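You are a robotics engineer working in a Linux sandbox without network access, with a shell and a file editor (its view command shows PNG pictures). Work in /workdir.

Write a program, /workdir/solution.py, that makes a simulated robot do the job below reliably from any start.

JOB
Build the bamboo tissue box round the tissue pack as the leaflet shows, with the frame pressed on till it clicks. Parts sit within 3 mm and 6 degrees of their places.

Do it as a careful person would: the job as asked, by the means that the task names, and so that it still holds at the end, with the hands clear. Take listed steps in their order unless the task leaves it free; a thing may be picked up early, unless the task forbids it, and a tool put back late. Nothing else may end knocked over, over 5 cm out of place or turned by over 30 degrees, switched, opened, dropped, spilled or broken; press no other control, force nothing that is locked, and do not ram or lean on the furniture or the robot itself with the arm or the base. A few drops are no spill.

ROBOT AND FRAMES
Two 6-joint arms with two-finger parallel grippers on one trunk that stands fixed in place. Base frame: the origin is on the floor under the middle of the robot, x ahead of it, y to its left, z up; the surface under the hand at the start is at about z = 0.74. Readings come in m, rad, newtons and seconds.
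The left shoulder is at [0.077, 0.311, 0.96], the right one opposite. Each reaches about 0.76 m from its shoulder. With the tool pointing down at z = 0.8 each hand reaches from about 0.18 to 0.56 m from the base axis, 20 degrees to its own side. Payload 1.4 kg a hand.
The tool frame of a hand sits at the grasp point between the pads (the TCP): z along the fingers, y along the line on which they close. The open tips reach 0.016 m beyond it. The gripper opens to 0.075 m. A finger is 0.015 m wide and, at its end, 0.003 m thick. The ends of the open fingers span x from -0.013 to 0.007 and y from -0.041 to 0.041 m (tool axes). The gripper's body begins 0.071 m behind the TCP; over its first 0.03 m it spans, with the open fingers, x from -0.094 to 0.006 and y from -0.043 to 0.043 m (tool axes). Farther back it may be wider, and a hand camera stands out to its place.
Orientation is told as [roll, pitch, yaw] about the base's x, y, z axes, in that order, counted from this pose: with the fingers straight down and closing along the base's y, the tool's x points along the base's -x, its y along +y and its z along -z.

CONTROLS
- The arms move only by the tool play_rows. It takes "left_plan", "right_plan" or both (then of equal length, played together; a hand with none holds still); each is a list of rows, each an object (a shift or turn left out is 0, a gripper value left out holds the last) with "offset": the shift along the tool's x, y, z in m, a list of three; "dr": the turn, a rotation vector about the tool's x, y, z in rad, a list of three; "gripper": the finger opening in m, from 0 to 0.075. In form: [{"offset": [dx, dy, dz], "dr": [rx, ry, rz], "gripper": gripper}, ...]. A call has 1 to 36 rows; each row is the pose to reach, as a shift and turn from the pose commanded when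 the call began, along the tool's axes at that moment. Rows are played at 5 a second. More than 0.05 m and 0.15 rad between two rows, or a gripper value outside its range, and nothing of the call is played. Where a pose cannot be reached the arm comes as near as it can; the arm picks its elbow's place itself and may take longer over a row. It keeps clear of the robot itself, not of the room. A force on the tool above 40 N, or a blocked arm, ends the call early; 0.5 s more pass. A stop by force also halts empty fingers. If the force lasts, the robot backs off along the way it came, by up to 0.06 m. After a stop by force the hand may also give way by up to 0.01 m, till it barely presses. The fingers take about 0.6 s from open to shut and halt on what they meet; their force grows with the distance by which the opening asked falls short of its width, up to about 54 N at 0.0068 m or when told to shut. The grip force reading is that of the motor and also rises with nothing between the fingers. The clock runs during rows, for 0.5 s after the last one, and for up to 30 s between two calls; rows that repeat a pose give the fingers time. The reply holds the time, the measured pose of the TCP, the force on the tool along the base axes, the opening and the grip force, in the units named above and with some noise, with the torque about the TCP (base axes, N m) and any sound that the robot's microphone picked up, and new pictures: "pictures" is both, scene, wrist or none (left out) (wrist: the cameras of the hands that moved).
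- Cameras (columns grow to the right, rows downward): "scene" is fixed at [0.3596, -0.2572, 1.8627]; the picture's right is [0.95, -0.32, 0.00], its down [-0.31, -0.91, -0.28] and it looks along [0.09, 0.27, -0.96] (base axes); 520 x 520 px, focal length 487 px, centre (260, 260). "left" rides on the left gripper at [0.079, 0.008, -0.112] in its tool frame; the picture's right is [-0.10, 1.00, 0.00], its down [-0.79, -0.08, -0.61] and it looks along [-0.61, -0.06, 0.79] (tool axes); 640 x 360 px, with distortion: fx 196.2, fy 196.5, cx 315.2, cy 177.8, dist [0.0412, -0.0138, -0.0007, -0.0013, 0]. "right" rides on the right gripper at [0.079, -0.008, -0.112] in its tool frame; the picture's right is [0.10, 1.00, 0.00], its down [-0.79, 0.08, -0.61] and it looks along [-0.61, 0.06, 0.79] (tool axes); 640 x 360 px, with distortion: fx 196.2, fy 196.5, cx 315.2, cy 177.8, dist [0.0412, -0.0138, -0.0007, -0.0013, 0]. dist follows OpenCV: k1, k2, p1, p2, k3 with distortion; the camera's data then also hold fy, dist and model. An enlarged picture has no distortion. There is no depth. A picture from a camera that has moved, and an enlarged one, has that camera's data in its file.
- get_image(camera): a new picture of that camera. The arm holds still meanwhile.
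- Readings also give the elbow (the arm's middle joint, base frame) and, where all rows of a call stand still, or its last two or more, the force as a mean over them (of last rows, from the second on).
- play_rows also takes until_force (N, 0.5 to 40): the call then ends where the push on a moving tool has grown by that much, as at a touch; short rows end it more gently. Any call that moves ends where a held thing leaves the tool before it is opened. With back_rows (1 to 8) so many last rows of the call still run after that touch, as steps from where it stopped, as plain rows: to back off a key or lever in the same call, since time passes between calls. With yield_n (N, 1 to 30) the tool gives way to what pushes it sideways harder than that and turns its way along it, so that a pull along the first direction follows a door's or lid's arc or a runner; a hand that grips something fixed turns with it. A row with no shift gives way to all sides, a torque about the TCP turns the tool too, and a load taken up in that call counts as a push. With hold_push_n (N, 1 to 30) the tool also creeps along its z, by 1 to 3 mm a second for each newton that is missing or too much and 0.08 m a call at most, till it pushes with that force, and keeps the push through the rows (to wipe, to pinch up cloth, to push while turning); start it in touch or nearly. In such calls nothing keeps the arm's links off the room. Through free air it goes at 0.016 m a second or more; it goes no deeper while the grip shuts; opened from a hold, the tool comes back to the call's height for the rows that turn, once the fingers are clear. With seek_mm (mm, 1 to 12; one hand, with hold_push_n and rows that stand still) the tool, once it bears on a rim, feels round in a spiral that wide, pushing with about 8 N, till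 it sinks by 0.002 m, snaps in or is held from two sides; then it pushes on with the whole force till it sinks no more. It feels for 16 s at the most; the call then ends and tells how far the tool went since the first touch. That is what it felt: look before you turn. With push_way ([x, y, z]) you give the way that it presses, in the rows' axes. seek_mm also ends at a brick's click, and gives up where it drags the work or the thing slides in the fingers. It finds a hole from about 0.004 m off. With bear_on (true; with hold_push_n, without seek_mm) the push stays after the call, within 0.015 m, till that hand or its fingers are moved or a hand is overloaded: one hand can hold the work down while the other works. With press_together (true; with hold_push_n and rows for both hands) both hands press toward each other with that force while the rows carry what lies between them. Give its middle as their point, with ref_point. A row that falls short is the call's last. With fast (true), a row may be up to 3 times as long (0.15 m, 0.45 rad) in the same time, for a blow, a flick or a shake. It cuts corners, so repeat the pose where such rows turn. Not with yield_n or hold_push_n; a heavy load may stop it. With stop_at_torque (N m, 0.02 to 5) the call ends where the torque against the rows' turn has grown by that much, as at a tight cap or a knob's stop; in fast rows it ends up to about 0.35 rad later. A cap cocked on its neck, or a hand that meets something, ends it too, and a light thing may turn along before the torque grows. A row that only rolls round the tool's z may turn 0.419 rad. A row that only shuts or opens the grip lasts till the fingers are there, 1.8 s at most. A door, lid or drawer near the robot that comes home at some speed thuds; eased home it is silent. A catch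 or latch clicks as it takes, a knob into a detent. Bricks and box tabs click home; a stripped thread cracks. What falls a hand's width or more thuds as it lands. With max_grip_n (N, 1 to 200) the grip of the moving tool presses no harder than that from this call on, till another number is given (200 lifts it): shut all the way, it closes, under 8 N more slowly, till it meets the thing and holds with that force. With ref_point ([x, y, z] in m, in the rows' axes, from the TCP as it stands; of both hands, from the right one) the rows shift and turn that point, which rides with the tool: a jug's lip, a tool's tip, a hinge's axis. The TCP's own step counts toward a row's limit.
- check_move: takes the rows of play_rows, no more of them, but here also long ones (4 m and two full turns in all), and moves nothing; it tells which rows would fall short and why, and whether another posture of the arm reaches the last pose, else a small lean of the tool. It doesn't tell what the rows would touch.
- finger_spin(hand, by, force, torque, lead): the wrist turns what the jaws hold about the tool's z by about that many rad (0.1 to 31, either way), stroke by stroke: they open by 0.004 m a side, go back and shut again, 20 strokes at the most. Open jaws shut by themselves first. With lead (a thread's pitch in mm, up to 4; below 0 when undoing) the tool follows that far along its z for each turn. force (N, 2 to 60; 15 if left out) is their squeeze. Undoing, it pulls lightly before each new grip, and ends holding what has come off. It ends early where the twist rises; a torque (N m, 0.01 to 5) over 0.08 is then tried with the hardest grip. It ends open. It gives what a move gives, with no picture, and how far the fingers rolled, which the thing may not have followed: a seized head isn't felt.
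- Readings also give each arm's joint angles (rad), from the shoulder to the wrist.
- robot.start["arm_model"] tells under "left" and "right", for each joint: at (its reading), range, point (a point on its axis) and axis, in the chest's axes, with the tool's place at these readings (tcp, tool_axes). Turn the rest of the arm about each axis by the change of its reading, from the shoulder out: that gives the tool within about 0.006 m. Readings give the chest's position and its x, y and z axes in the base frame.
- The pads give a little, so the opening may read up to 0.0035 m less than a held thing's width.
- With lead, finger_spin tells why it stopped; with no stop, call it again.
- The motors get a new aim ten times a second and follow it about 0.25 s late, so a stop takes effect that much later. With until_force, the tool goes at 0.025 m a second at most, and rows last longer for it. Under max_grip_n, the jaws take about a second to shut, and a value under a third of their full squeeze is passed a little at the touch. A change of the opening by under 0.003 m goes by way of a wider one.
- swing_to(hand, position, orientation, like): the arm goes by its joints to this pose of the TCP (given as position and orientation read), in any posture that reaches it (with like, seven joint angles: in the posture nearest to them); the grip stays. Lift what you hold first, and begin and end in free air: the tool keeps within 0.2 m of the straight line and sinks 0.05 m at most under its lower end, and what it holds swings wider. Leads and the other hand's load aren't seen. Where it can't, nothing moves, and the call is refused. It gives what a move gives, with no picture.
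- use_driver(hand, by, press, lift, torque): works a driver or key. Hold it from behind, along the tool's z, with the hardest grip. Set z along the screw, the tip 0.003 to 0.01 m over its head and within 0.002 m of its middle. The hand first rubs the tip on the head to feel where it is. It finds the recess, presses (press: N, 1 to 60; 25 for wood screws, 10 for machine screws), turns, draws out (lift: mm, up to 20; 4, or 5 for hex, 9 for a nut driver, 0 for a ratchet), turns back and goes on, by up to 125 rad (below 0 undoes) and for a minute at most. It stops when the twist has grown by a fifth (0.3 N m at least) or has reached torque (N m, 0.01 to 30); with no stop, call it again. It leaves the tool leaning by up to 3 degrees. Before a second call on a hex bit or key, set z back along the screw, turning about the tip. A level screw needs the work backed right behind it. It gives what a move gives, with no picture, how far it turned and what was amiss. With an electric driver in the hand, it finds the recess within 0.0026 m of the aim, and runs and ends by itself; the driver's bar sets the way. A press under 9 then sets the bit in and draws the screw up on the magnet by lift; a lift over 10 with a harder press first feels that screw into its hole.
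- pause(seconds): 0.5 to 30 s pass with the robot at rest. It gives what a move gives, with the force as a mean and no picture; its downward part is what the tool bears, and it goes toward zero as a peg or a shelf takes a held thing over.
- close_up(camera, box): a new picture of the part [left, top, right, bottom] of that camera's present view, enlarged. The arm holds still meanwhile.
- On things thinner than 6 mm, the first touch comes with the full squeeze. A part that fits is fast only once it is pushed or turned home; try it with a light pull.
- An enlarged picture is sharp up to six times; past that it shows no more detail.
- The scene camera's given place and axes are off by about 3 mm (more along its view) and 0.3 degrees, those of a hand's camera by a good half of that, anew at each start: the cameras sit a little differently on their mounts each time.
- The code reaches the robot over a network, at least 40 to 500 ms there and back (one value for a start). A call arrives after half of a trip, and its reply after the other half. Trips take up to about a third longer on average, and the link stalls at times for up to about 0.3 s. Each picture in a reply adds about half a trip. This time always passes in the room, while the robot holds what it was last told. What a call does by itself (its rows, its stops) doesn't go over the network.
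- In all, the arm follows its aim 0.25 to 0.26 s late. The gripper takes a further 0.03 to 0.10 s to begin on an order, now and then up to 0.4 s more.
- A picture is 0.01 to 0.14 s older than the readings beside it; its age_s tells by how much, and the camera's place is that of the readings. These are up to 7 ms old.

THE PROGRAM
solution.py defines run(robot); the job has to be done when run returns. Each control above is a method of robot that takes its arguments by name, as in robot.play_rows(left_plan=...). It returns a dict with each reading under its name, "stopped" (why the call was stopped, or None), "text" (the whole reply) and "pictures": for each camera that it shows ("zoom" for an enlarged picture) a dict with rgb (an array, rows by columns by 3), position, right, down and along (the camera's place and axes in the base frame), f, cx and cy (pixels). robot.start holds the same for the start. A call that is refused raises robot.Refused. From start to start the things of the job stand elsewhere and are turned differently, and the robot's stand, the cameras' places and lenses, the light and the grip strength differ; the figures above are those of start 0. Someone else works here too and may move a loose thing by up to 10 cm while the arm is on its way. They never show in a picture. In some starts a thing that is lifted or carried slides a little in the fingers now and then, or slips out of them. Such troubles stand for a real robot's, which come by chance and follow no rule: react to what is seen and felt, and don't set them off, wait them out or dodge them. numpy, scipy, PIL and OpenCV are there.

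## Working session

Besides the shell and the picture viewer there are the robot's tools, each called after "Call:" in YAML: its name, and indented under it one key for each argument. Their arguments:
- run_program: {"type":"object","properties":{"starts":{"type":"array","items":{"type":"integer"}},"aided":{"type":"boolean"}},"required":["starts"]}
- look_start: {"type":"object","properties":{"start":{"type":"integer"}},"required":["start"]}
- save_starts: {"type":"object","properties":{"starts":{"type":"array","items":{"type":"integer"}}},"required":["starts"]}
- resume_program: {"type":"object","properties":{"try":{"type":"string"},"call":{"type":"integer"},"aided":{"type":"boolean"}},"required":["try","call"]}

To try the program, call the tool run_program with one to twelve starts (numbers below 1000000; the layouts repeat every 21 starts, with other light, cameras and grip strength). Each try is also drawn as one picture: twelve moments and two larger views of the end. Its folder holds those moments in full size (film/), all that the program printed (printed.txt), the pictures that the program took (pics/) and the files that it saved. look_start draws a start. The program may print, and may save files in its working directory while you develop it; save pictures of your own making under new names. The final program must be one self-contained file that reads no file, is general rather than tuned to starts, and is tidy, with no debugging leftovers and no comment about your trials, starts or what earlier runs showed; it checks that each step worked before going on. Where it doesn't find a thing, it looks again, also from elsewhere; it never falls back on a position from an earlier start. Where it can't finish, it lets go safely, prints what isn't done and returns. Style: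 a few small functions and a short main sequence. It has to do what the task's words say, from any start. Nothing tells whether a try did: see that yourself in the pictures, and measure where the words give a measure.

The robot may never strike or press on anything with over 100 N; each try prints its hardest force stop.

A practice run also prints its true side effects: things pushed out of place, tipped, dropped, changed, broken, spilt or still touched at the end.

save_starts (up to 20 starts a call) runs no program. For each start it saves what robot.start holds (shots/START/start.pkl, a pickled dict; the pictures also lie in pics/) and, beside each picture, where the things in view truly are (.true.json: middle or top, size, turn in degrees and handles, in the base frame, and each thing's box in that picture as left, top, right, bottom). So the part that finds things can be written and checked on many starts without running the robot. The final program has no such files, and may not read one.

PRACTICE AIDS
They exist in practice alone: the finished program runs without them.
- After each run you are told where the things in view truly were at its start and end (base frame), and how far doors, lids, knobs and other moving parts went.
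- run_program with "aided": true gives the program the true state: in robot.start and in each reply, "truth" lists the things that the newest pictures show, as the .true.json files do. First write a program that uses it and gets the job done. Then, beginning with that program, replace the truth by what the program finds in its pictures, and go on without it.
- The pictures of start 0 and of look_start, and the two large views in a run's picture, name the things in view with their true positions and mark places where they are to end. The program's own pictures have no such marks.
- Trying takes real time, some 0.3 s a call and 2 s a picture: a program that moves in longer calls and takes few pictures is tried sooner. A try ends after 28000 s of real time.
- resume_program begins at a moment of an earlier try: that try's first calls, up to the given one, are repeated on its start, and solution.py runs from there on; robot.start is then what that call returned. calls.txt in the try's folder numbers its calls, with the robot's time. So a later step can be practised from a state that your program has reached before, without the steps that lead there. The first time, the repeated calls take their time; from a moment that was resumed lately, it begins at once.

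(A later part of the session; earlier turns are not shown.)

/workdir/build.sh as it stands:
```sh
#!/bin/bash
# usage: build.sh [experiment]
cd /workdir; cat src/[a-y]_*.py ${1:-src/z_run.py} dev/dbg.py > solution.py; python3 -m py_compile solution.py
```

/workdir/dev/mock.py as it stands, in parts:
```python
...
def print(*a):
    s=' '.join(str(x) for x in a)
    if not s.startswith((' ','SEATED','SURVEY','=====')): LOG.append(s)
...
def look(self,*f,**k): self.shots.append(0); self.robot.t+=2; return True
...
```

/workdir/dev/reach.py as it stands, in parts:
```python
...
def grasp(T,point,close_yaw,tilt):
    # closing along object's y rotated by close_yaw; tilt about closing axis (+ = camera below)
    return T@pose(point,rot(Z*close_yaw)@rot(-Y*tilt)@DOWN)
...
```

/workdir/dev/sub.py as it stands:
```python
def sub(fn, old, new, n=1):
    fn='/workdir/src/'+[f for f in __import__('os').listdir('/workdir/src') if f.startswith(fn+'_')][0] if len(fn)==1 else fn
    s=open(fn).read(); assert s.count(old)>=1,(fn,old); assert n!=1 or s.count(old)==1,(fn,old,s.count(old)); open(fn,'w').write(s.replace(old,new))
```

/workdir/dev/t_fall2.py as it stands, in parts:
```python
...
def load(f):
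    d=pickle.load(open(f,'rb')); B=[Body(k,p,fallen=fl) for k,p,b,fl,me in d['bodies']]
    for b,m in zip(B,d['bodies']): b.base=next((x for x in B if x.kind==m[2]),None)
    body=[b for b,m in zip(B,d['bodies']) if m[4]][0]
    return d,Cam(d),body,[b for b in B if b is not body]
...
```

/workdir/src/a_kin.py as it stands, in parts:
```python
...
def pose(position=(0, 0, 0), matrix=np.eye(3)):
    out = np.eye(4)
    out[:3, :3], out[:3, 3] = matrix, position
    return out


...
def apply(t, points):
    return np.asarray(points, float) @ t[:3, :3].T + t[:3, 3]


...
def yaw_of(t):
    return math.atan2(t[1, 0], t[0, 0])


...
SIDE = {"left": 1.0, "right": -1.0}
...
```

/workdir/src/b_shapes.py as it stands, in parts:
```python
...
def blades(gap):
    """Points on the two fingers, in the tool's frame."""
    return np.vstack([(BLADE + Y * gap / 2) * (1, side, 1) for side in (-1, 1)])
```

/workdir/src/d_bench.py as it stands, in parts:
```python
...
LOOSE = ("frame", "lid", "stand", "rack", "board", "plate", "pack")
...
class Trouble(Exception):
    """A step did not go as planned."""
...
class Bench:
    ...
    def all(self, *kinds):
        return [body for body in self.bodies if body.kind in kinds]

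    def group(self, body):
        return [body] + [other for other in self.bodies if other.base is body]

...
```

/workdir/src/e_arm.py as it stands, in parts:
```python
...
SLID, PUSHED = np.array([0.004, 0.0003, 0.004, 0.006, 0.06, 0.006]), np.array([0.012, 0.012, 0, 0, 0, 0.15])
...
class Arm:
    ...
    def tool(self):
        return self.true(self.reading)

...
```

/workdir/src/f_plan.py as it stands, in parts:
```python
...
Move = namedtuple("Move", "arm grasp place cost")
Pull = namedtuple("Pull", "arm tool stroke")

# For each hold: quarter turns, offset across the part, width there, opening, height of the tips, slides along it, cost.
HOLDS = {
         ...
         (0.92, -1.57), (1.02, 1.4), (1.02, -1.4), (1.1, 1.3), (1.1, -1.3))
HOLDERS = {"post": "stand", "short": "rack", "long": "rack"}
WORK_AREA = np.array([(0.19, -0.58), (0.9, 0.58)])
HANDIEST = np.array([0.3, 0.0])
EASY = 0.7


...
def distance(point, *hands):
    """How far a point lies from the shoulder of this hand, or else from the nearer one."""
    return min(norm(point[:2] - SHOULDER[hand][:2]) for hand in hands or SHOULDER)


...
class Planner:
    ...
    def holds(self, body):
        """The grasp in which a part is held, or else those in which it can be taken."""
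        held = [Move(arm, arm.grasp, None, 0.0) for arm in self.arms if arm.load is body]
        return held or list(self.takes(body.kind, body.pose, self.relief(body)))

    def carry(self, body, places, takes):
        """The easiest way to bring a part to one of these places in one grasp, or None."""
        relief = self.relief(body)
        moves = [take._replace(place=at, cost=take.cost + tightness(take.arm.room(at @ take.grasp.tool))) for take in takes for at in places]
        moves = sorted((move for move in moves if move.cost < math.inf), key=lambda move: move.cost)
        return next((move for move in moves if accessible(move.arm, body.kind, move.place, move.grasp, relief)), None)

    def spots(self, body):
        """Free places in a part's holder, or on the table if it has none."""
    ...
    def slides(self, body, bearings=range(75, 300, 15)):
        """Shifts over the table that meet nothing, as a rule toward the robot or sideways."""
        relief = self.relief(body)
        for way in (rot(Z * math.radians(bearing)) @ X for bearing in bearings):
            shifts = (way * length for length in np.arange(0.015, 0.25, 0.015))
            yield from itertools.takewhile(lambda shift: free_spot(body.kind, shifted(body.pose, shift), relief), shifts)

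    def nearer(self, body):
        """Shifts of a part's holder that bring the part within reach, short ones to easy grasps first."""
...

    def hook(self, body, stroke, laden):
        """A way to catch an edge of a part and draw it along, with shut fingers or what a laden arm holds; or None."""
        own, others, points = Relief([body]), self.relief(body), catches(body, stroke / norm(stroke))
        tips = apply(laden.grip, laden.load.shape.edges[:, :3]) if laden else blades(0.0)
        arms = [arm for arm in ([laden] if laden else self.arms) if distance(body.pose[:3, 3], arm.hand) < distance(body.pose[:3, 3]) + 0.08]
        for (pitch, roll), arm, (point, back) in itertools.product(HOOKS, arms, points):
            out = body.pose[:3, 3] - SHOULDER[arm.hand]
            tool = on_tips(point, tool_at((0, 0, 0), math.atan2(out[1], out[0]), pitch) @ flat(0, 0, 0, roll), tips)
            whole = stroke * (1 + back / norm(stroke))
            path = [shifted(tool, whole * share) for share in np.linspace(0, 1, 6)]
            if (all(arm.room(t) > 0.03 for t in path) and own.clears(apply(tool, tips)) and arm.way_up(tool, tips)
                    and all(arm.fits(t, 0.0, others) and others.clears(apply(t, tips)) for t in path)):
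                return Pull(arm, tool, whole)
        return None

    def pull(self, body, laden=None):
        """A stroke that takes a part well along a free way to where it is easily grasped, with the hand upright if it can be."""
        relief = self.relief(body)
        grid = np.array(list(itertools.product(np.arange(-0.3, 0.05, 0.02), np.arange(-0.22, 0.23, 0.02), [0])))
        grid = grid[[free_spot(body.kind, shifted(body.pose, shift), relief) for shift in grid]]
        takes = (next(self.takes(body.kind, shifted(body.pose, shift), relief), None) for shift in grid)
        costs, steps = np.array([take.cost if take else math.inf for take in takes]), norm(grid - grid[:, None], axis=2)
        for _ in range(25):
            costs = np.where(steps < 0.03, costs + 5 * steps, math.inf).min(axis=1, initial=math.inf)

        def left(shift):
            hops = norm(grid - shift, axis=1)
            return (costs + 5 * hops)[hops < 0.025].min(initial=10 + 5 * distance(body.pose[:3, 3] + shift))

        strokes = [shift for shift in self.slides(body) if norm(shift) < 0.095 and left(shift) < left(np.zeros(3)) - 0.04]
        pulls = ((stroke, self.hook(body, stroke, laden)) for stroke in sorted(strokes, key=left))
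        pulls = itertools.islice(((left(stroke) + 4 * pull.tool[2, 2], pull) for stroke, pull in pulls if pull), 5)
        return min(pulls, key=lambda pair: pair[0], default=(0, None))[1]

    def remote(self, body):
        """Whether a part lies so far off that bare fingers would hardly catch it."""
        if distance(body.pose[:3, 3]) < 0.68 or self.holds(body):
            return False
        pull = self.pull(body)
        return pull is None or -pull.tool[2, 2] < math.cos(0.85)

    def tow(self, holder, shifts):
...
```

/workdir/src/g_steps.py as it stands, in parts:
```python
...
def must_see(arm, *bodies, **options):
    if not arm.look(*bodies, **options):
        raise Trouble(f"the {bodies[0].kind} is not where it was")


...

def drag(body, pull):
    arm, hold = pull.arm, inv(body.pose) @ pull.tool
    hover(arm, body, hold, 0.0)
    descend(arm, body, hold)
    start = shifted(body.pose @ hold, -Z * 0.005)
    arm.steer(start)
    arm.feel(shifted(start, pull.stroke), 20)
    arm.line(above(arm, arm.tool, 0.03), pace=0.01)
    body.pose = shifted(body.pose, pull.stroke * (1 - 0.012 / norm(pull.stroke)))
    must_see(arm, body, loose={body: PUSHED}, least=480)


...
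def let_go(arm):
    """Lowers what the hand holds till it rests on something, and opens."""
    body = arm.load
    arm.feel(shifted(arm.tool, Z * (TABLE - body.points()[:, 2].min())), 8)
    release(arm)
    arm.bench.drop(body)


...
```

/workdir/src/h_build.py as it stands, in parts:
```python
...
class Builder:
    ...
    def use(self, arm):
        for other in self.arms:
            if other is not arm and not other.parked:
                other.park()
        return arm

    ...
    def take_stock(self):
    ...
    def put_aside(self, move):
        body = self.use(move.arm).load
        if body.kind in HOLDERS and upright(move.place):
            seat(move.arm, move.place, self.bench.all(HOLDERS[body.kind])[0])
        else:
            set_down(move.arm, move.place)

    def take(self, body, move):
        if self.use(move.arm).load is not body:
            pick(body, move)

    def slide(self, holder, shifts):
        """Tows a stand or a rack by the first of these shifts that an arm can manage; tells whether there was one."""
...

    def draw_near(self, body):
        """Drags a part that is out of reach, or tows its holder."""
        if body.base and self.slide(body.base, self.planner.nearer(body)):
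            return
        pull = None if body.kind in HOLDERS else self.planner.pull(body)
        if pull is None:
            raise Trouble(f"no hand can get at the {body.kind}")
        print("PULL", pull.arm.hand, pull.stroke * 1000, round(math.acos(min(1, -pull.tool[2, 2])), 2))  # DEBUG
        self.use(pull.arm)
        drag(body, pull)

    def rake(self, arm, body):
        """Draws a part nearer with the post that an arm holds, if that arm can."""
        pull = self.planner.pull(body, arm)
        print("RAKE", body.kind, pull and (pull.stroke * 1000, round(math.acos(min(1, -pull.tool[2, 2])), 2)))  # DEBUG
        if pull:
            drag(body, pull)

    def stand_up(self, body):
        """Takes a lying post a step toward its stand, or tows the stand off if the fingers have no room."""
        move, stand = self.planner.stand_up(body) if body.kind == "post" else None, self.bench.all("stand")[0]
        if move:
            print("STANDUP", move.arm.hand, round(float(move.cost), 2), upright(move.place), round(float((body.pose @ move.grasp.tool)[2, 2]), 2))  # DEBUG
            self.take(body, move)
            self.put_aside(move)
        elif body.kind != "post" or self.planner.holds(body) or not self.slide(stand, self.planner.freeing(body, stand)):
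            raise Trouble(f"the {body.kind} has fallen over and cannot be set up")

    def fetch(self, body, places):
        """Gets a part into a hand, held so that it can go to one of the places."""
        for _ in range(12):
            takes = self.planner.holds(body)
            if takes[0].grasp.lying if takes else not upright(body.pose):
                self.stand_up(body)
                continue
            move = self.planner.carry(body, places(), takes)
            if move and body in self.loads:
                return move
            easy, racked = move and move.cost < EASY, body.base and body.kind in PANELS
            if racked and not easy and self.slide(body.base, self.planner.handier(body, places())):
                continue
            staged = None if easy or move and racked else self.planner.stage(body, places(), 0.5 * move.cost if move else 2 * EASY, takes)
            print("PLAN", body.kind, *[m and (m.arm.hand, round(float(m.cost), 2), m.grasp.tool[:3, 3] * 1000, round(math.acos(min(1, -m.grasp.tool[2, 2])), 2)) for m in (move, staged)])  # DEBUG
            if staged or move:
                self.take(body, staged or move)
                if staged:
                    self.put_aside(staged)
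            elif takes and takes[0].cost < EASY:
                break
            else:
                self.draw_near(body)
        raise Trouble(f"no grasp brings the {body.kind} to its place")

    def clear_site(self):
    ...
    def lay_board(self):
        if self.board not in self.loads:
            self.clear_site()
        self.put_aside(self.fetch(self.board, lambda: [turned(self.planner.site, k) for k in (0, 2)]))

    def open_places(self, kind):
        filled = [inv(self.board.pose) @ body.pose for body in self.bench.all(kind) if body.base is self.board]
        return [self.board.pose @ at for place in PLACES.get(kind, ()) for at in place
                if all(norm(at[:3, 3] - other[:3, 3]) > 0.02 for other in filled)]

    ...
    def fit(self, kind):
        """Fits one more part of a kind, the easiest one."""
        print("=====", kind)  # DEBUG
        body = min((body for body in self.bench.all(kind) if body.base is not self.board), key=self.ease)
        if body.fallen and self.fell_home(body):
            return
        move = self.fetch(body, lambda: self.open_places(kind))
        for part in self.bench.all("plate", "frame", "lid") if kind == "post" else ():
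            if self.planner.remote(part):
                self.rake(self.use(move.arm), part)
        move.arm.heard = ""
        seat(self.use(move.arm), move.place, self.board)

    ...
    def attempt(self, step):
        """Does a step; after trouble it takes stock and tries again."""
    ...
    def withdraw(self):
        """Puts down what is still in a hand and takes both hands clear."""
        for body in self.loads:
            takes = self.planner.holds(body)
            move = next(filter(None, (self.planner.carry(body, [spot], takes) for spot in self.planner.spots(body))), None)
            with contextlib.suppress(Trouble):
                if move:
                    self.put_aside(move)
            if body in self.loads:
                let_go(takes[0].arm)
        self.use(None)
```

```bash
cd /workdir && for f in dev/e?.py dev/e1?.py; do echo "== $f: $(head -c 300 $f | tr '\n' ' ' | cut -c1-220)"; done; cat dev/dbg.py; cat dev/e18.py; sed -n 160,200p runs/038_start316/out.txt | cut -c1-260
```

```text
== dev/e1.py: def run(robot):     robot=Rec(robot)     try: go(robot)     finally: robot.save() def go(robot):     def sw(h,T):         r=swing(robot,h,T); q,m=inverse(h,T)         print(h,'t',r['time'],'dq',qof(r,h)-q,'dp',np.array(r
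== dev/e2.py: def go(robot):     L,R=H(robot,'left'),H(robot,'right')     R.sw(tool(.25,-.45,.93))     # gripper seen from the side by the scene camera     L.sw(tool(.55,.1,1.0,0,1.5)); zoom_at(robot,(.47,.1,1.0),150)     L.grip(0.0);
== dev/e3.py: def go(robot):     A={h:H(robot,h) for h in SIDE}     park={h:tool(.16,.55*SIDE[h],.95,1.0*SIDE[h]) for h in SIDE}     for h in SIDE: A[h].sw(park[h])     th=things(robot.get_image(camera='scene'))     P(th)     for k,v 
== dev/e4.py:  def touch(arm,T,deep=.004,pace=.001):     arm.line(shifted(T,Z*.004)); f0=arm.force.copy()     for d in np.arange(.003,-deep,-.001):         arm.line(shifted(T,Z*d),rest=2); print('   touch',round(d*1000,1),'at',((arm.t
== dev/e5.py:  def run(robot):     bench=Bench(robot); arms=[Arm(robot,bench,h) for h in SIDE]     for a in arms: a.park()     a=arms[0]     for name,T0,d in [('down r0 y.1',tool_at((.40,.1,.77),0),-X),('down r90',tool_at((.40,.1,.77)
== dev/e6.py:  def tip_at(p,yaw,tilt,lean,gap=0):     T=tool_at((0,0,0),yaw,tilt,lean); P=apply(T,blades(gap)); low=P[P[:,2]<P[:,2].min()+.0005].mean(0); low[2]=P[:,2].min()     return shifted(T,np.array(p)-low) def run(robot):     be
== dev/e7.py:  def run(robot):     B=Builder(robot); B.take_stock(); B.calibrate(); B.attempt(B.lay_board); board=B.board     for kind in PLACES:         B.attempt(B.fit,kind)         if kind=='frame':             b=B.bench.all('frame
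== dev/e8.py: def run(robot):     bench=Bench(robot); arm=Arm(robot,bench,'left'); log=[]     T=tool_at((.29,.05,.88),-.7); arm.travel(T,gap=.02)     def show(tag): print('>>',tag,mm(gap_between(arm.reading,arm.command)).tolist(),(gap
== dev/e9.py:  def run(robot):     B=Builder(robot); B.take_stock(); B.calibrate(); B.attempt(B.lay_board); board=B.board     B.attempt(B.fit,'pack')     body=B.bench.all('post')[1]     def f():         return B.fetch(body,lambda:B.op
== dev/e10.py:  def run(robot):     B=Builder(robot); B.take_stock(); B.calibrate(); P=B.planner     def snap(name,cam,pts,v=None,least=88):         v=View(robot.get_image(camera='scene')['pictures']['scene'])         box=box_round(v.p
== dev/e11.py: def run(robot):     global TOUCHES     TOUCHES=(on_top,)     B=Builder(robot)     B.attempt(B.find_kit)     B.attempt(B.lay_board)     for k in ('lid','plate','frame'):         body=B.bench.all(k)[0]         if body.pose
== dev/e12.py:  def run(robot):     print(robot.start["text"])     T=read_pose(robot.start,"left")     z=robot.close_up(camera="left",box=[200,40,440,175])["pictures"]["zoom"]; Image.fromarray(z["rgb"]).save("z1.png")     rows=[{"offse
== dev/e13.py:  from scipy.optimize import brentq def run(robot):     b=Builder(robot); b.take_stock()     truth=robot.start["truth"]     for body in [x for x in b.bench.bodies if not x.base and x.kind!='rack']:         t=[t for t in t
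== dev/e14.py: exec_run=run if 'run' in globals() else None def show(b,robot,tag,centre):     for a in b.arms: a.park()     v=b.overhead.overview()     near=b.overhead.picture(centre+np.array([(-.15,-.15,0),(.15,.15,0),(-.15,.15,0),(.1
== dev/e15.py: def run(robot):     i=layout(robot); print('layout',i); b=Builder(robot)     S,E='start','end'     if i in (3,4,11,13,14,6,18):         DROPS.extend([('post',S),('post',E),('post',S if i%2 else E),('frame',E),('lid',E)])
== dev/e16.py:   def run(robot):     builder = Builder(robot)     steps = [("find the kit", builder.find_kit), ("lay the floor board", builder.lay_board)]     steps += [(f"fit the {kind}" if len(places) == 1 else f"fit {kind} {k + 1} o
== dev/e17.py:   def run(robot):     builder = Builder(robot)     steps = [("find the kit", builder.find_kit), ("lay the floor board", builder.lay_board)]     steps += [(f"fit the {kind}" if len(places) == 1 else f"fit {kind} {k + 1} o
== dev/e18.py:   def run(robot):     builder = Builder(robot)     steps = [("find the kit", builder.find_kit), ("lay the floor board", builder.lay_board)]     steps += [(kind, functools.partial(builder.fit, kind)) for kind in ("pack","
== dev/e19.py:   import re def run(robot):     for hand in ('left','right'):         cur=read_pose(robot.start,hand); s=SIDE[hand]         def low(x,y,yaw,tilt=0):             ps=[tool_at((0.3,0.15*s,0.96),yaw*s,tilt),tool_at((x,y*s,0.

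import pickle, time, builtins, traceback
from PIL import Image
np.set_printoptions(precision=2,suppress=True,linewidth=200)
OUT=open('out.txt','w'); NLOOK=[0]; DUMP=True; T0=time.time()
def print(*a): builtins.print(*a,file=OUT,flush=True)
def drawfit(fit,s=1.5):
    im=cv2.resize(fit.view.rgb,None,fx=s,fy=s,interpolation=cv2.INTER_CUBIC)
    if len(fit.rest)==0: return im
    for p in fit.pixels(fit.amount*0): cv2.circle(im,tuple(((p+.5)*s-.5).round().astype(int)),0,(255,255,0),-1)
    for p,f in zip(fit.pixels(fit.amount),fit.found):
        cv2.circle(im,tuple((((p+.5)*s-.5)*16).round().astype(int)),14,(0,0,255) if f>.5 else (255,0,0),-1,cv2.LINE_AA,4)
    return im
def mm(t): return np.r_[t[:3]*1000,np.degrees(t[3:])].round(1)
def record(arm,fit,focus):
    NLOOK[0]+=1; Image.fromarray(drawfit(fit)).save(f'look{NLOOK[0]:03d}.jpg',quality=88)
    if DUMP: pickle.dump(dict(rgb=fit.view.rgb,f=fit.view.f,centre=fit.view.centre,camera=fit.view.camera,bodies=[(b.kind,fit.pose_of(b),b is arm.load,b.base.kind if b.base else None) for b in fit.bodies],gap=arm.gap,tool=arm.tool,hand=arm.hand),open(f'look{NLOOK[0]:03d}.pkl','wb'))
    T=arm.tool; back=inv(fit.motions()[0])
    s=f'  look{NLOOK[0]:03d} {arm.hand[0]} tool {mm(gap_between(back@T,T))}'
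    for b in focus: s+=f' | {b.kind} {fit.support(b):.2f}/{fit.outline.weights[fit.outline.owner==fit.bodies.index(b)].sum():.0f} {mm(gap_between((np.eye(4) if b is arm.load else back)@fit.pose_of(b),b.pose))}'
    if arm.load and getattr(arm.robot,'truth',None):
        c=[t for t in arm.robot.truth if KIND.get(t['name'])==arm.load.kind]
        if c:
            pts=np.vstack(arm.load.shape.corners); mid=(pts.min(0)*(arm.load.kind=='post')+pts.max(0))/2*Z
            t=min(c,key=lambda t:norm(np.array(t['centre'])-arm.load.pose[:3,3]-mid))
            s+=f" || inhand true {(apply(inv(back@T),np.array(t['centre']))*1000).round(1)} est {(apply(inv(T)@fit.pose_of(arm.load),mid)*1000).round(1)} tilt {t['tilt']}"
    print(s)
KIND={'floor board':'board','grooved post':'post','short panel':'short','long panel':'long','tissue pack':'pack','press plate':'plate','slotted lid':'lid','box frame':'frame','post stand':'stand','panel rack':'rack'}
class Rec:
    def __init__(s, robot): s.r=robot; s.start=robot.start; s.Refused=robot.Refused; s.n=0; s.truth=None
    def __getattr__(s, name):
        def f(**k):
            s.n+=1; r=getattr(s.r,name)(**k)
            if 'truth' in r: s.truth=r['truth']
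            if name=='get_image': Image.fromarray(r['pictures']['scene']['rgb']).save(f'scene{s.n}.png') if 'scene' in r['pictures'] else 0; pickle.dump(r['pictures'],open(f'scene{s.n}.pkl','wb'))
            if name=='get_image' and s.truth and s.n>30: print('TRUTH',' '.join(f"{KIND[t['name']]}{np.array(t['centre'])*1000//1}y{t['yaw']}t{t['tilt']}".replace('.','') for t in s.truth if t['name'] in KIND))
            if name=='pause' and 'heard' in r['text']: print(r['text'])
            if name in('play_rows','swing_to'):
                h=k.get('hand') or ('left' if 'left_plan' in k else 'right')
                ex=[l for l in r['text'].split('\n') if not l.startswith(('left_','right_','time','chest','left joints','right joints'))]
                print(f"    #{s.n} t{r['time']} {name[:5]} {h[0]} n{len(k.get(h+'_plan',[]))}",{a:b for a,b in k.items() if a not in('left_plan','right_plan','hand','position','orientation')} or '',r[h+'_position'],'F',r[h+'_force'],'gap',r[h+'_finger_gap'],r[h+'_gripper_force'],ex or '')
            return r
        return f
_run=run
def run(robot):
    try: _run(Rec(robot))
    except BaseException: print(traceback.format_exc()); builtins.print(traceback.format_exc()[-600:])
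    print('real',round(time.time()-T0),'cpu',round(time.process_time()))


def run(robot):
    builder = Builder(robot)
    steps = [("find the kit", builder.find_kit), ("lay the floor board", builder.lay_board)]
    steps += [(kind, functools.partial(builder.fit, kind)) for kind in ("pack","post","post","post","post")]
    try:
        while steps:
            builder.attempt(steps[0][1])
            del steps[0]
    except Trouble as trouble:
        print(f"Stopped, as {trouble}. Not done: {', '.join(name for name, _ in steps)}.")
    for step in (builder.withdraw, builder.put_back_holders, builder.withdraw):
        try:
            builder.attempt(step)
        except Trouble as trouble:
            print(f"Not tidied up, as {trouble}.")

_play=Arm.play; RNG=[None]; DONE=set(); VIEWS=[]; NF=[0]
def play(self,readings,gap=None,**o):
    b=self.load
    if b and b.kind=='post' and len(readings)>12 and id(b) not in DONE and not self.grasp.lying and b.pose[2,3]<TABLE+.05:
        DONE.add(id(b))
        k=int(RNG[0].choice([0,0,1,2,3,4,5,6,8,10])); print('DROP',b.kind,k)
        steps=[inv(self.command)@r for r in readings[:k+1]]
        rows=[{"offset":s[:3,3].tolist(),"dr":rotvec(s).tolist()} for s in steps]; rows[k]['gripper']=float(self.grasp.gap)
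        self.note(self.robot.play_rows(**{self.hand+'_plan':rows})); self.command=readings[k]
        return _play(self,[self.command],0.045)
    return _play(self,readings,gap,**o)
Arm.play=play
_pic=Overhead.picture
def pic(self,points):
    v=_pic(self,points); VIEWS.append(v); return v
Overhead.picture=pic
_ff=Builder.find_fallen
def ff(self,body):
    del VIEWS[:]; before=[(b.kind,b.pose,b.base.kind if b.base else None,b.fallen,b is body) for b in self.bench.bodies]
    r=_ff(self,body); tr=None
    if body.kind=='post' and self.robot.truth:
        T=[t for t in self.truth0 if t['name']=='grooved post']
        T=[(min(norm(apply(b.pose,Z*.0365)-t['centre']) for b in self.bench.all('post') if b is not body),k) for k,t in enumerate(T)],T
        d,k=max(T[0]); tr=T[1][k]
        self.overhead.picture(np.array(tr['centre'])+.04*np.array([X,-X,Y,-Y]))
        NF[0]+=1
        print('FALL',NF[0],r,'true',np.array(tr['centre'])*1000,'tilt',tr['tilt'],'sep',round(d*1000),'err',(apply(body.pose,Z*.0365)-tr['centre'])*1000//1,'from drop',round(norm((apply([b[1] for b in before if b[4]][0],Z*.0365)-tr['centre'])[:2])*1000))
        pk=lambda v:dict(rgb=v.rgb,f=v.f,centre=v.centre,camera=v.camera)
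        pickle.dump(dict(bodies=before,truth=tr,first=pk(self.overhead.first),view=pk(self.overhead.view),zooms=[pk(v) for v in VIEWS]),open(f'fall{NF[0]:02d}.pkl','wb'))
    return r
Builder.find_fallen=ff
_ov=Overhead.overview
def ov(self):
    v=_ov(self); Builder.truth0=self.robot.truth; return v
Overhead.overview=ov
_run0=run
def run(robot):
    RNG[0]=np.random.default_rng(int(robot.start['pictures']['scene']['rgb'].astype(np.int64).sum()))
    _run0(robot)
    #168 t324.2 play_ r n36  [0.7443, -0.1639, 0.9165] F [-8.1, -0.1, -0.2] gap 0.0001 39.2 
    #169 t325.2 play_ r n2  [0.7442, -0.1635, 0.9168] F [-4.1, -0.2, 0.4] gap 0.0001 39.4 
  look029 r tool [-1.7  1.8 -1.4  0.2 -0.2  0.1] | pack 0.96/55 [ 0.6 -0.4  0.   0.  -0.  -0.1]
    #172 t328.9 play_ r n8  [0.752, -0.1643, 0.8276] F [-6.1, -0.1, 0.5] gap 0.0001 39.4 
  look030 r tool [ 0.9 -0.8 -2.6 -0.2 -0.4 -0.1] | pack 0.92/64 [-0.7  0.1  0.  -0.   0.  -0.1]
    #175 t331.1 play_ r n1  [0.752, -0.1645, 0.824] F [-0.8, -0.5, 1.1] gap 0.0001 39.2 
    #176 t333.1 play_ r n7 {'until_force': 12} [0.7524, -0.165, 0.8002] F [1.2, 0.4, 0.2] gap 0.0001 39.6 
   at [ 0.1  0.1  0.1 -0.4 -0.   0.1] pack 0.1 0
    #177 t334.1 play_ r n2  [0.7522, -0.1646, 0.7945] F [-2.4, -0.4, 0.7] gap 0.0001 39.8 
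    #178 t340.0 play_ r n26 {'until_force': 20} [0.6981, -0.0744, 0.7917] F [0.2, -0.1, -1.1] gap 0.0001 38.8 
    #179 t341.2 play_ r n3  [0.6964, -0.0731, 0.8183] F [3.0, 1.3, -1.6] gap 0.0001 39.5 
  look031 r tool [-0.8 -0.1 -1.5 -0.2  0.3  0.1] | pack 0.75/57 [35.9  1.3 -0.  -0.  -0.  -5.8]
PLAN pack None None
PULL right [-24.33  90.8    0.  ] 0.8
    #182 t355.7 play_ r n4  [0.6959, -0.0732, 0.9227] F [1.9, 0.6, -0.9] gap 0.0001 39.8 
    #183 t358.1 play_ r n9  [0.7027, -0.0883, 0.9238] F [-5.0, -0.2, -0.6] gap 0.0001 39.0 
  look032 r tool [ 0.1  1.7 -0.5  0.2  0.3  0. ] | pack 0.96/56 [-0.1 -0.9 -0.   0.   0.   0.1]
    #186 t361.7 play_ r n8  [0.7117, -0.0891, 0.8344] F [-0.7, 1.0, 1.6] gap 0.0001 39.5 
  look033 r tool [-0.5  0.7  0.9 -0.2 -0.   0. ] | pack 0.95/75 [ 0.4 -0.4 -0.   0.   0.   0.1]
    #189 t364.2 play_ r n2  [0.7142, -0.0902, 0.827] F [5.9, 1.2, -0.4] gap 0.0001 39.2 
    #190 t366.0 play_ r n6 {'until_force': 12} [0.7142, -0.091, 0.8027] F [-1.8, 0.4, 0.7] gap 0.0001 38.7 
   at [-0.3  0.4 -0.6 -0.3 -0.2  0.1] pack -0.5 0
    #191 t367.1 play_ r n2  [0.7137, -0.0911, 0.7968] F [-8.1, -1.4, 2.1] gap 0.0001 39.1 
    #192 t372.6 play_ r n24 {'until_force': 20} [0.6915, 0.0014, 0.7986] F [4.4, 1.8, -1.3] gap 0.0001 39.0 
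    #193 t373.9 play_ r n3  [0.6887, 0.0032, 0.8242] F [1.1, 0.1, -1.9] gap 0.0001 39.5 
  look034 r tool [-0.2  0.1 -0.3 -0.   0.2  0.1] | pack 0.34/61 [ 12.9  -4.1   0.   -0.    0.  -18.9]
TROUBLE the pack is not where it was
    #196 t383.1 play_ r n36  [0.1811, -0.6683, 0.956] F [1.1, -3.2, 0.8] gap 0.0001 39.0 
    #197 t385.7 play_ r n10  [0.0024, -0.5824, 0.9704] F [0.0, -2.4, 0.1] gap 0.0001 39.2 
still frame 0.97 [ 0.4 -0.7  0.  -0.  -0.  -0.1]
still lid 0.94 [-0.7  0.2  0.   0.   0.  -0. ]
still stand 0.93 [ 0.3  0.3  0.   0.  -0.  -0.2]
still rack 0.94 [ 0.4  0.6  0.  -0.   0.   0.1]
still board 0.94 [ 1.1  1.4  0.   0.   0.  -0.2]
still plate 0.93 [-0.5 -1.   0.  -0.   0.   0. ]
still pack 0.22 [-1.6 -1.2  0.   0.  -0.   0. ]
search pack [0.7  0.35 0.46] [0.97]
SURVEY missing [] []
===== pack
PLAN pack None None
PULL left [-54.5 -94.4   0. ] 0.92
```

```bash
cd /workdir && export OMP_NUM_THREADS=1 OPENBLAS_NUM_THREADS=1 && cat > /tmp/ed.py <<'E'
exec(open('dev/sub.py').read())
sub('f','''Pull = namedtuple("Pull", "arm tool stroke")
''','''Pull = namedtuple("Pull", "arm tool stroke")
Rake = namedtuple("Rake", "arm part grip")
''')
sub('f','''EASY = 0.7
''','''EASY, FAR = 0.7, 0.68
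''')
sub('f','''    def hook(self, body, stroke, laden):
        """A way to catch an edge of a part and draw it along, with shut fingers or what a laden arm holds; or None."""''','''    def hook(self, body, stroke, rake):
        """A way to catch an edge of a part and draw it along, with shut fingers or with a part held as a rake; or None."""''')
sub('f','''        tips = apply(laden.grip, laden.load.shape.edges[:, :3]) if laden else blades(0.0)
        arms = [arm for arm in ([laden] if laden else self.arms) if''','''        tips = apply(rake.grip, rake.part.shape.edges[:, :3]) if rake else blades(0.0)
        arms = [arm for arm in ([rake.arm] if rake else self.arms) if''')
sub('f','''    def pull(self, body, laden=None):''','''    def pull(self, body, rake=None):''')
sub('f','''            hops = norm(grid - shift, axis=1)
            return (costs + 5 * hops)[hops < 0.025].min(initial=10 + 5 * distance(body.pose[:3, 3] + shift))

        strokes = [shift for shift in self.slides(body) if norm(shift) < 0.095 and left(shift) < left(np.zeros(3)) - 0.04]
        pulls = ((stroke, self.hook(body, stroke, laden)) for stroke in sorted(strokes, key=left))
''','''            hops, out = norm(grid - shift, axis=1), distance(body.pose[:3, 3] + shift)
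            return (costs + 5 * hops)[hops < 0.025].min(initial=10 + 5 * out) + 40 * max(0.0, out - FAR)

        shifts = self.slides(body, math.degrees(yaw_of(body.pose)) + np.arange(4) * 90) if body.kind in SLIPPERY else self.slides(body)
        strokes = [shift for shift in shifts if norm(shift) < 0.095 and left(shift) < left(np.zeros(3)) - 0.04]
        pulls = ((stroke, self.hook(body, stroke, rake)) for stroke in sorted(strokes, key=left))
''')
sub('f','''HOLDERS = {''','''SLIPPERY = ("pack",)
HOLDERS = {''')
sub('f','''< 0.68 or self.holds(body):
            return False
        pull = self.pull(body)
        return pull is None or -pull.tool[2, 2] < math.cos(0.85)
''','''< FAR or self.holds(body):
            return False
        pull = self.pull(body)
        return pull is None or -pull.tool[2, 2] < math.cos(0.85)

    def borrow(self, body):
        """A part from a holder that would serve as a rake for a remote one, with the move that takes it; or None."""
        hand = min(SIDE, key=lambda hand: distance(body.pose[:3, 3], hand))
        parts = [part for holder in self.bench.all(*HOLDERS.values()) for part in self.bench.group(holder)[1:]]
        loans = [(part, next((take for take in self.holds(part) if take.arm.hand == hand), None)) for part in parts]
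        loans = sorted((loan for loan in loans if loan[1]), key=lambda loan: loan[1].cost)[:3]
        return next(((part, take) for part, take in loans if self.pull(body, Rake(take.arm, part, inv(take.grasp.tool)))), None)
''')
sub('g','''def drag(body, pull):
''','''def drag(body, pull):
    """Draws a part over the table; tells whether it was then seen about where it should be."""
''')
sub('g','''    must_see(arm, body, loose={body: PUSHED}, least=480)''','''    return arm.look(body, loose={body: PUSHED}, least=480)''')
s=open('src/h_build.py').read()
a=s.index('    def draw_near(self, body):'); b=s.index('    def stand_up(self, body):')
s=s[:a]+'''    def pull(self, body, laden=None):
        """Draws a part nearer with bare fingers, or with what a laden arm holds; tells whether there was a way."""
        pull = self.planner.pull(body, laden and Rake(laden, laden.load, laden.grip))
        if pull:
            print("RAKE" if laden else "PULL", pull.arm.hand, pull.stroke * 1000, round(math.acos(min(1, -pull.tool[2, 2])), 2))  # DEBUG
            self.use(pull.arm)
            if not drag(body, pull):
                print("TROUBLE pulled astray")  # DEBUG
                self.take_stock()
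        return pull is not None

    def draw_near(self, body):
        """Tows the holder of a part that is out of reach, drags the part, or takes up another to rake it in with."""
        if body.base and self.slide(body.base, self.planner.nearer(body)) or body.kind in LOOSE and self.pull(body):
            return
        loan = body.kind in LOOSE and self.planner.remote(body) and self.planner.borrow(body)
        if not loan:
            raise Trouble(f"no hand can get at the {body.kind}")
        print("RAKE with", loan[0].kind, round(float(loan[1].cost), 2))  # DEBUG
        self.take(*loan)

'''+s[b:]
open('src/h_build.py','w').write(s)
sub('h','''        for _ in range(12):
            takes = self.planner.holds(body)
''','''        for _ in range(14):
            laden = next((arm for arm in self.arms if arm.load not in (None, body)), None)
            if laden:
                if not (body.kind in LOOSE and self.planner.remote(body) and self.pull(body, laden)):
                    self.put_down(laden.load)
                continue
            takes = self.planner.holds(body)
''')
sub('h','''    def take(self, body, move):''','''    def put_down(self, body):
        takes = self.planner.holds(body)
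        move = next(filter(None, (self.planner.carry(body, [spot], takes) for spot in self.planner.spots(body))), None)
        if move is None:
            raise Trouble(f"no spot is free for the {body.kind}")
        self.put_aside(move)

    def take(self, body, move):''')
sub('h','''        for body in self.loads:
            takes = self.planner.holds(body)
            move = next(filter(None, (self.planner.carry(body, [spot], takes) for spot in self.planner.spots(body))), None)
            with contextlib.suppress(Trouble):
                if move:
                    self.put_aside(move)
            if body in self.loads:
                let_go(takes[0].arm)
''','''        for arm in [arm for arm in self.arms if arm.load]:
            with contextlib.suppress(Trouble):
                self.put_down(arm.load)
            if arm.load:
                let_go(arm)
''')
sub('h','''        if self.board not in self.loads:
            self.clear_site()''','''        if not any(body.kind in ("board", *HOLDERS) for body in self.loads):
            self.clear_site()''')
sub('h','''        move = self.fetch(body, lambda: self.open_places(kind))
        for part in self.bench.all("plate", "frame", "lid") if kind == "post" else ():
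            if self.planner.remote(part):
                self.rake(self.use(move.arm), part)
''','''        fetch = functools.partial(self.fetch, body, lambda: self.open_places(kind))
        for part in self.bench.all("plate", "frame", "lid") if kind == "post" else ():
            if self.planner.remote(part):
                self.pull(part, fetch().arm)
        move = fetch()
''')
E
python3 /tmp/ed.py && ./build.sh && (for p in -6 -2; do PITCH=$p python3 dev/mock.py 1 | cut -c1-700; done & for p in -4 0; do PITCH=$p python3 dev/mock.py 1 | cut -c1-700; done; wait)
```

```text
## 1 robot 248s cpu 32s: board- (L1.23, 0.95) | pack-- | PULL right [ -1.71  -97.985   0.   ] 1.1 | pack-- | PULL right [ -1.117 -63.99    0.   ] 0.8 | pack-- | TROUBLE no hand can get at the pack | pack-- | TROUBLE no hand can get at the pack | pack-- | TROUBLE no hand can get at the pack | pack-- | TROUBLE no hand can get at the pack | Stopped, as no hand can get at the pack. Not done: fit the pack, fit post 1 of 4, fit post 2 of 4, fit post 3 of 4, fit post 4 of 4, fit the plate, fit short 1 of 2, fit short 2 of 2, fit long 1 of 2, fit long 2 of 2, fit the frame, press the frame home, fit the lid.
## 1 robot 1001s cpu 57s: board- (L1.6, 0.95) | pack-- | RAKE with short 0.0 | RAKE right [-108.983    1.902    0.   ] 1.02 | pack-- | PULL right [-108.983    1.902    0.   ] 0.8 | pack-- | PULL right [-103.984    1.815    0.   ] 0.55 | RAKE left [-94.397  54.5     0.   ] 1.1 | plate (L0.71, 0.8) (L0.69, 0.8) | TOW rack right [-30.   0.] | lid-- | PULL left [-100.456  -26.917    0.   ] 0.8 | lid (L0.96, 0.55) (L1.36, 0.55) | TOW rack right [30. -0.]
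## 1 robot 914s cpu 27s: board (L0.92, 0.8) (L0.87, 0.8) | pack-- | PULL right [  -1.902 -108.983    0.   ] 0.8 | pack-- | PULL right [-108.983    1.902    0.   ] 0.92 | pack-- | PULL right [ 1.71  97.985  0.   ] 0.55 | pack-- | PULL right [-58.991   1.03    0.   ] 0.75 | pack (R1.31, 0.8) (R1.06, 0.8) | plate (L1.32, 0.8) (L1.11, 0.8) | lid (L1.14, 0.8) (L1.14, 0.8)
## 1 robot 925s cpu 34s: board (L1.59, 0.95) (L0.95, 0.95) | pack-- | PULL right [  -1.815 -103.984    0.   ] 0.92 | pack-- | PULL right [-93.986   1.641   0.   ] 1.02 | pack-- | PULL right [ 1.71  97.985  0.   ] 0.55 | pack-- | PULL right [-78.988   1.379   0.   ] 0.8 | pack-- | PULL right [ 0.506 28.996  0.   ] 0.3 | pack-- | PULL right [-97.985   1.71    0.   ] 0.55 | plate- (L1.51, 0.8) | lid (L1.26, 0.8) (L1.26, 0.8)
```

```bash
cd /workdir && export OMP_NUM_THREADS=1 OPENBLAS_NUM_THREADS=1 && cat > /tmp/ed.py <<'E'
exec(open('dev/sub.py').read())
sub('f','''40 * max(0.0, out - FAR)''','''40 * max(0.0, out - max(FAR, distance(body.pose[:3, 3])))''')
sub('h','''        loan = body.kind in LOOSE and self.planner.remote(body) and self.planner.borrow(body)
        if not loan:
            raise Trouble(f"no hand can get at the {body.kind}")
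        print("RAKE with", loan[0].kind, round(float(loan[1].cost), 2))  # DEBUG
        self.take(*loan)
''','''        part, move = self.planner.borrow(body) if body.kind in LOOSE else (None, None)
        if part is None:
            raise Trouble(f"no hand can get at the {body.kind}")
        print("RAKE with", part.kind, round(float(move.cost), 2))  # DEBUG
        self.take(part, move)
        self.pull(body, move.arm)
''')
sub('f','''with the move that takes it; or None."""''','''and the move that takes it; or None twice."""''')
sub('f','''inv(take.grasp.tool)))), None)''','''inv(take.grasp.tool)))), (None, None))''')
E
python3 /tmp/ed.py && ./build.sh && (for p in -8 -6 -2 1; do PITCH=$p python3 dev/mock.py 1 | sed "s/^/$p /" | cut -c1-500; done & for p in -4 -1 0 3; do PITCH=$p python3 dev/mock.py 1 | sed "s/^/$p /" | cut -c1-500; done; wait)
```

```text
-4 ## 1 robot 903s cpu 35s: board- (L1.23, 0.95) | pack-- | RAKE with short 0.0 | RAKE right [-108.983    1.902    0.   ] 1.02 | pack-- | PULL right [-108.983    1.902    0.   ] 0.8 | pack (R1.06, 0.4) (R1.06, 0.4) | RAKE left [-100.456  -26.917    0.   ] 1.1 | plate (L0.68, 0.7)- | lid (L1.66, 0.8) (L1.66, 0.8)
-8 ## 1 robot 1077s cpu 63s: board-- | PULL left [-104.    0.    0.] 0.75 | board (L0.89, 0.8) (L0.89, 0.8) | pack-- | RAKE with long 0.09 | RAKE right [-103.984    1.815    0.   ] 1.02 | pack-- | PULL right [-108.983    1.902    0.   ] 0.92 | pack-- | PULL right [-97.985   1.71    0.   ] 0.55 | RAKE left [-94.397  54.5     0.   ] 1.1 | plate (L1.08, 0.8) (L0.9, 0.8) | short- (R0.0, 0.0) | short (L1.19, 0.95)- | TOW rack right [-45.   0.] | frame (R0.5, 0.55)- | lid-- | PULL left [-100.456  -26.
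-1 ## 1 robot 867s cpu 30s: board (L1.1, 0.8) (L0.9, 0.95) | pack-- | RAKE with short 0.0 | RAKE right [-103.984    1.815    0.   ] 0.92 | pack-- | PULL right [-103.984    1.815    0.   ] 0.6 | pack (R0.54, 0.4)- | plate- (L1.31, 0.8) | lid (L1.14, 0.8) (L1.14, 0.8)
0 ## 1 robot 869s cpu 28s: board (L0.92, 0.8) (L0.87, 0.8) | pack-- | RAKE with short 0.0 | RAKE right [-103.984    1.815    0.   ] 0.8 | pack-- | PULL right [-103.984    1.815    0.   ] 0.75 | plate (L1.32, 0.8) (L1.11, 0.8) | lid (L1.14, 0.8) (L1.14, 0.8)
-6 ## 1 robot 1001s cpu 47s: board- (L1.6, 0.95) | pack-- | RAKE with short 0.0 | RAKE right [-108.983    1.902    0.   ] 1.02 | pack-- | PULL right [-108.983    1.902    0.   ] 0.8 | pack-- | PULL right [-103.984    1.815    0.   ] 0.55 | RAKE left [-94.397  54.5     0.   ] 1.1 | plate (L0.71, 0.8) (L0.69, 0.8) | TOW rack right [-30.   0.] | lid-- | PULL left [-100.456  -26.917    0.   ] 0.8 | lid (L0.96, 0.55) (L1.36, 0.55) | TOW rack right [30. -0.]
3 ## 1 robot 871s cpu 27s: board (L0.9, 0.8) (L0.85, 0.8) | pack-- | RAKE with short 0.0 | RAKE right [-103.984    1.815    0.   ] 0.8 | pack-- | PULL right [-103.984    1.815    0.   ] 0.75 | plate (L1.29, 0.8) (L1.11, 0.8) | lid (L1.14, 0.8) (L1.14, 0.8)
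-2 ## 1 robot 893s cpu 29s: board (L1.59, 0.95) (L0.95, 0.95) | pack-- | RAKE with short 0.0 | RAKE right [-103.984    1.815    0.   ] 0.92 | pack-- | PULL right [-103.984    1.815    0.   ] 0.6 | pack (R0.82, 0.4) (R0.82, 0.4) | plate- (L1.51, 0.8) | lid (L1.26, 0.8) (L1.26, 0.8)
1 ## 1 robot 875s cpu 28s: board (L0.91, 0.8) (L0.87, 0.8) | pack-- | RAKE with short 0.0 | RAKE right [-103.984    1.815    0.   ] 0.8 | pack-- | PULL right [-103.984    1.815    0.   ] 0.75 | plate (L1.3, 0.8) (L1.11, 0.8) | lid (L1.14, 0.8) (L1.14, 0.8)
```

```bash
cd /workdir && grep -n "def borrow" -A8 src/f_plan.py && grep -n "def draw_near" -A12 src/h_build.py && cat > dev/e20.py <<'E'


def run(robot):
    builder = Builder(robot)
    steps = [("find the kit", builder.find_kit), ("lay the floor board", builder.lay_board), ("pack", functools.partial(builder.fit, "pack"))]
    try:
        while steps:
            builder.attempt(steps[0][1])
            del steps[0]
    except Trouble as trouble:
        print(f"Stopped, as {trouble}. Not done: {', '.join(name for name, _ in steps)}.")
    print("PITCH", [round(math.degrees(a.errors[1:4].sum()),1) for a in builder.arms], [a.errors[6:9]*1000 for a in builder.arms])
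    for step in (builder.withdraw, builder.put_back_holders, builder.withdraw):
        try:
            builder.attempt(step)
        except Trouble as trouble:
            print(f"Not tidied up, as {trouble}.")
E
./build.sh dev/e20.py && ls runs | tail -2
```

```text
256:    def borrow(self, body):
257-        """A part from a holder that would serve as a rake for a remote one, and the move that takes it; or None twice."""
258-        hand = min(SIDE, key=lambda hand: distance(body.pose[:3, 3], hand))
259-        parts = [part for holder in self.bench.all(*HOLDERS.values()) for part in self.bench.group(holder)[1:]]
260-        loans = [(part, next((take for take in self.holds(part) if take.arm.hand == hand), None)) for part in parts]
261-        loans = sorted((loan for loan in loans if loan[1]), key=lambda loan: loan[1].cost)[:3]
262-        return next(((part, take) for part, take in loans if self.pull(body, Rake(take.arm, part, inv(take.grasp.tool)))), (None, None))
263-
264-    def tow(self, holder, shifts):
125:    def draw_near(self, body):
126-        """Tows the holder of a part that is out of reach, drags the part, or takes up another to rake it in with."""
127-        if body.base and self.slide(body.base, self.planner.nearer(body)) or body.kind in LOOSE and self.pull(body):
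128-            return
129-        part, move = self.planner.borrow(body) if body.kind in LOOSE else (None, None)
130-        if part is None:
131-            raise Trouble(f"no hand can get at the {body.kind}")
132-        print("RAKE with", part.kind, round(float(move.cost), 2))  # DEBUG
133-        self.take(part, move)
134-        self.pull(body, move.arm)
135-
136-    def stand_up(self, body):
137-        """Takes a lying post a step toward its stand, or tows the stand off if the fingers have no room."""
038_start322
038_start323
```

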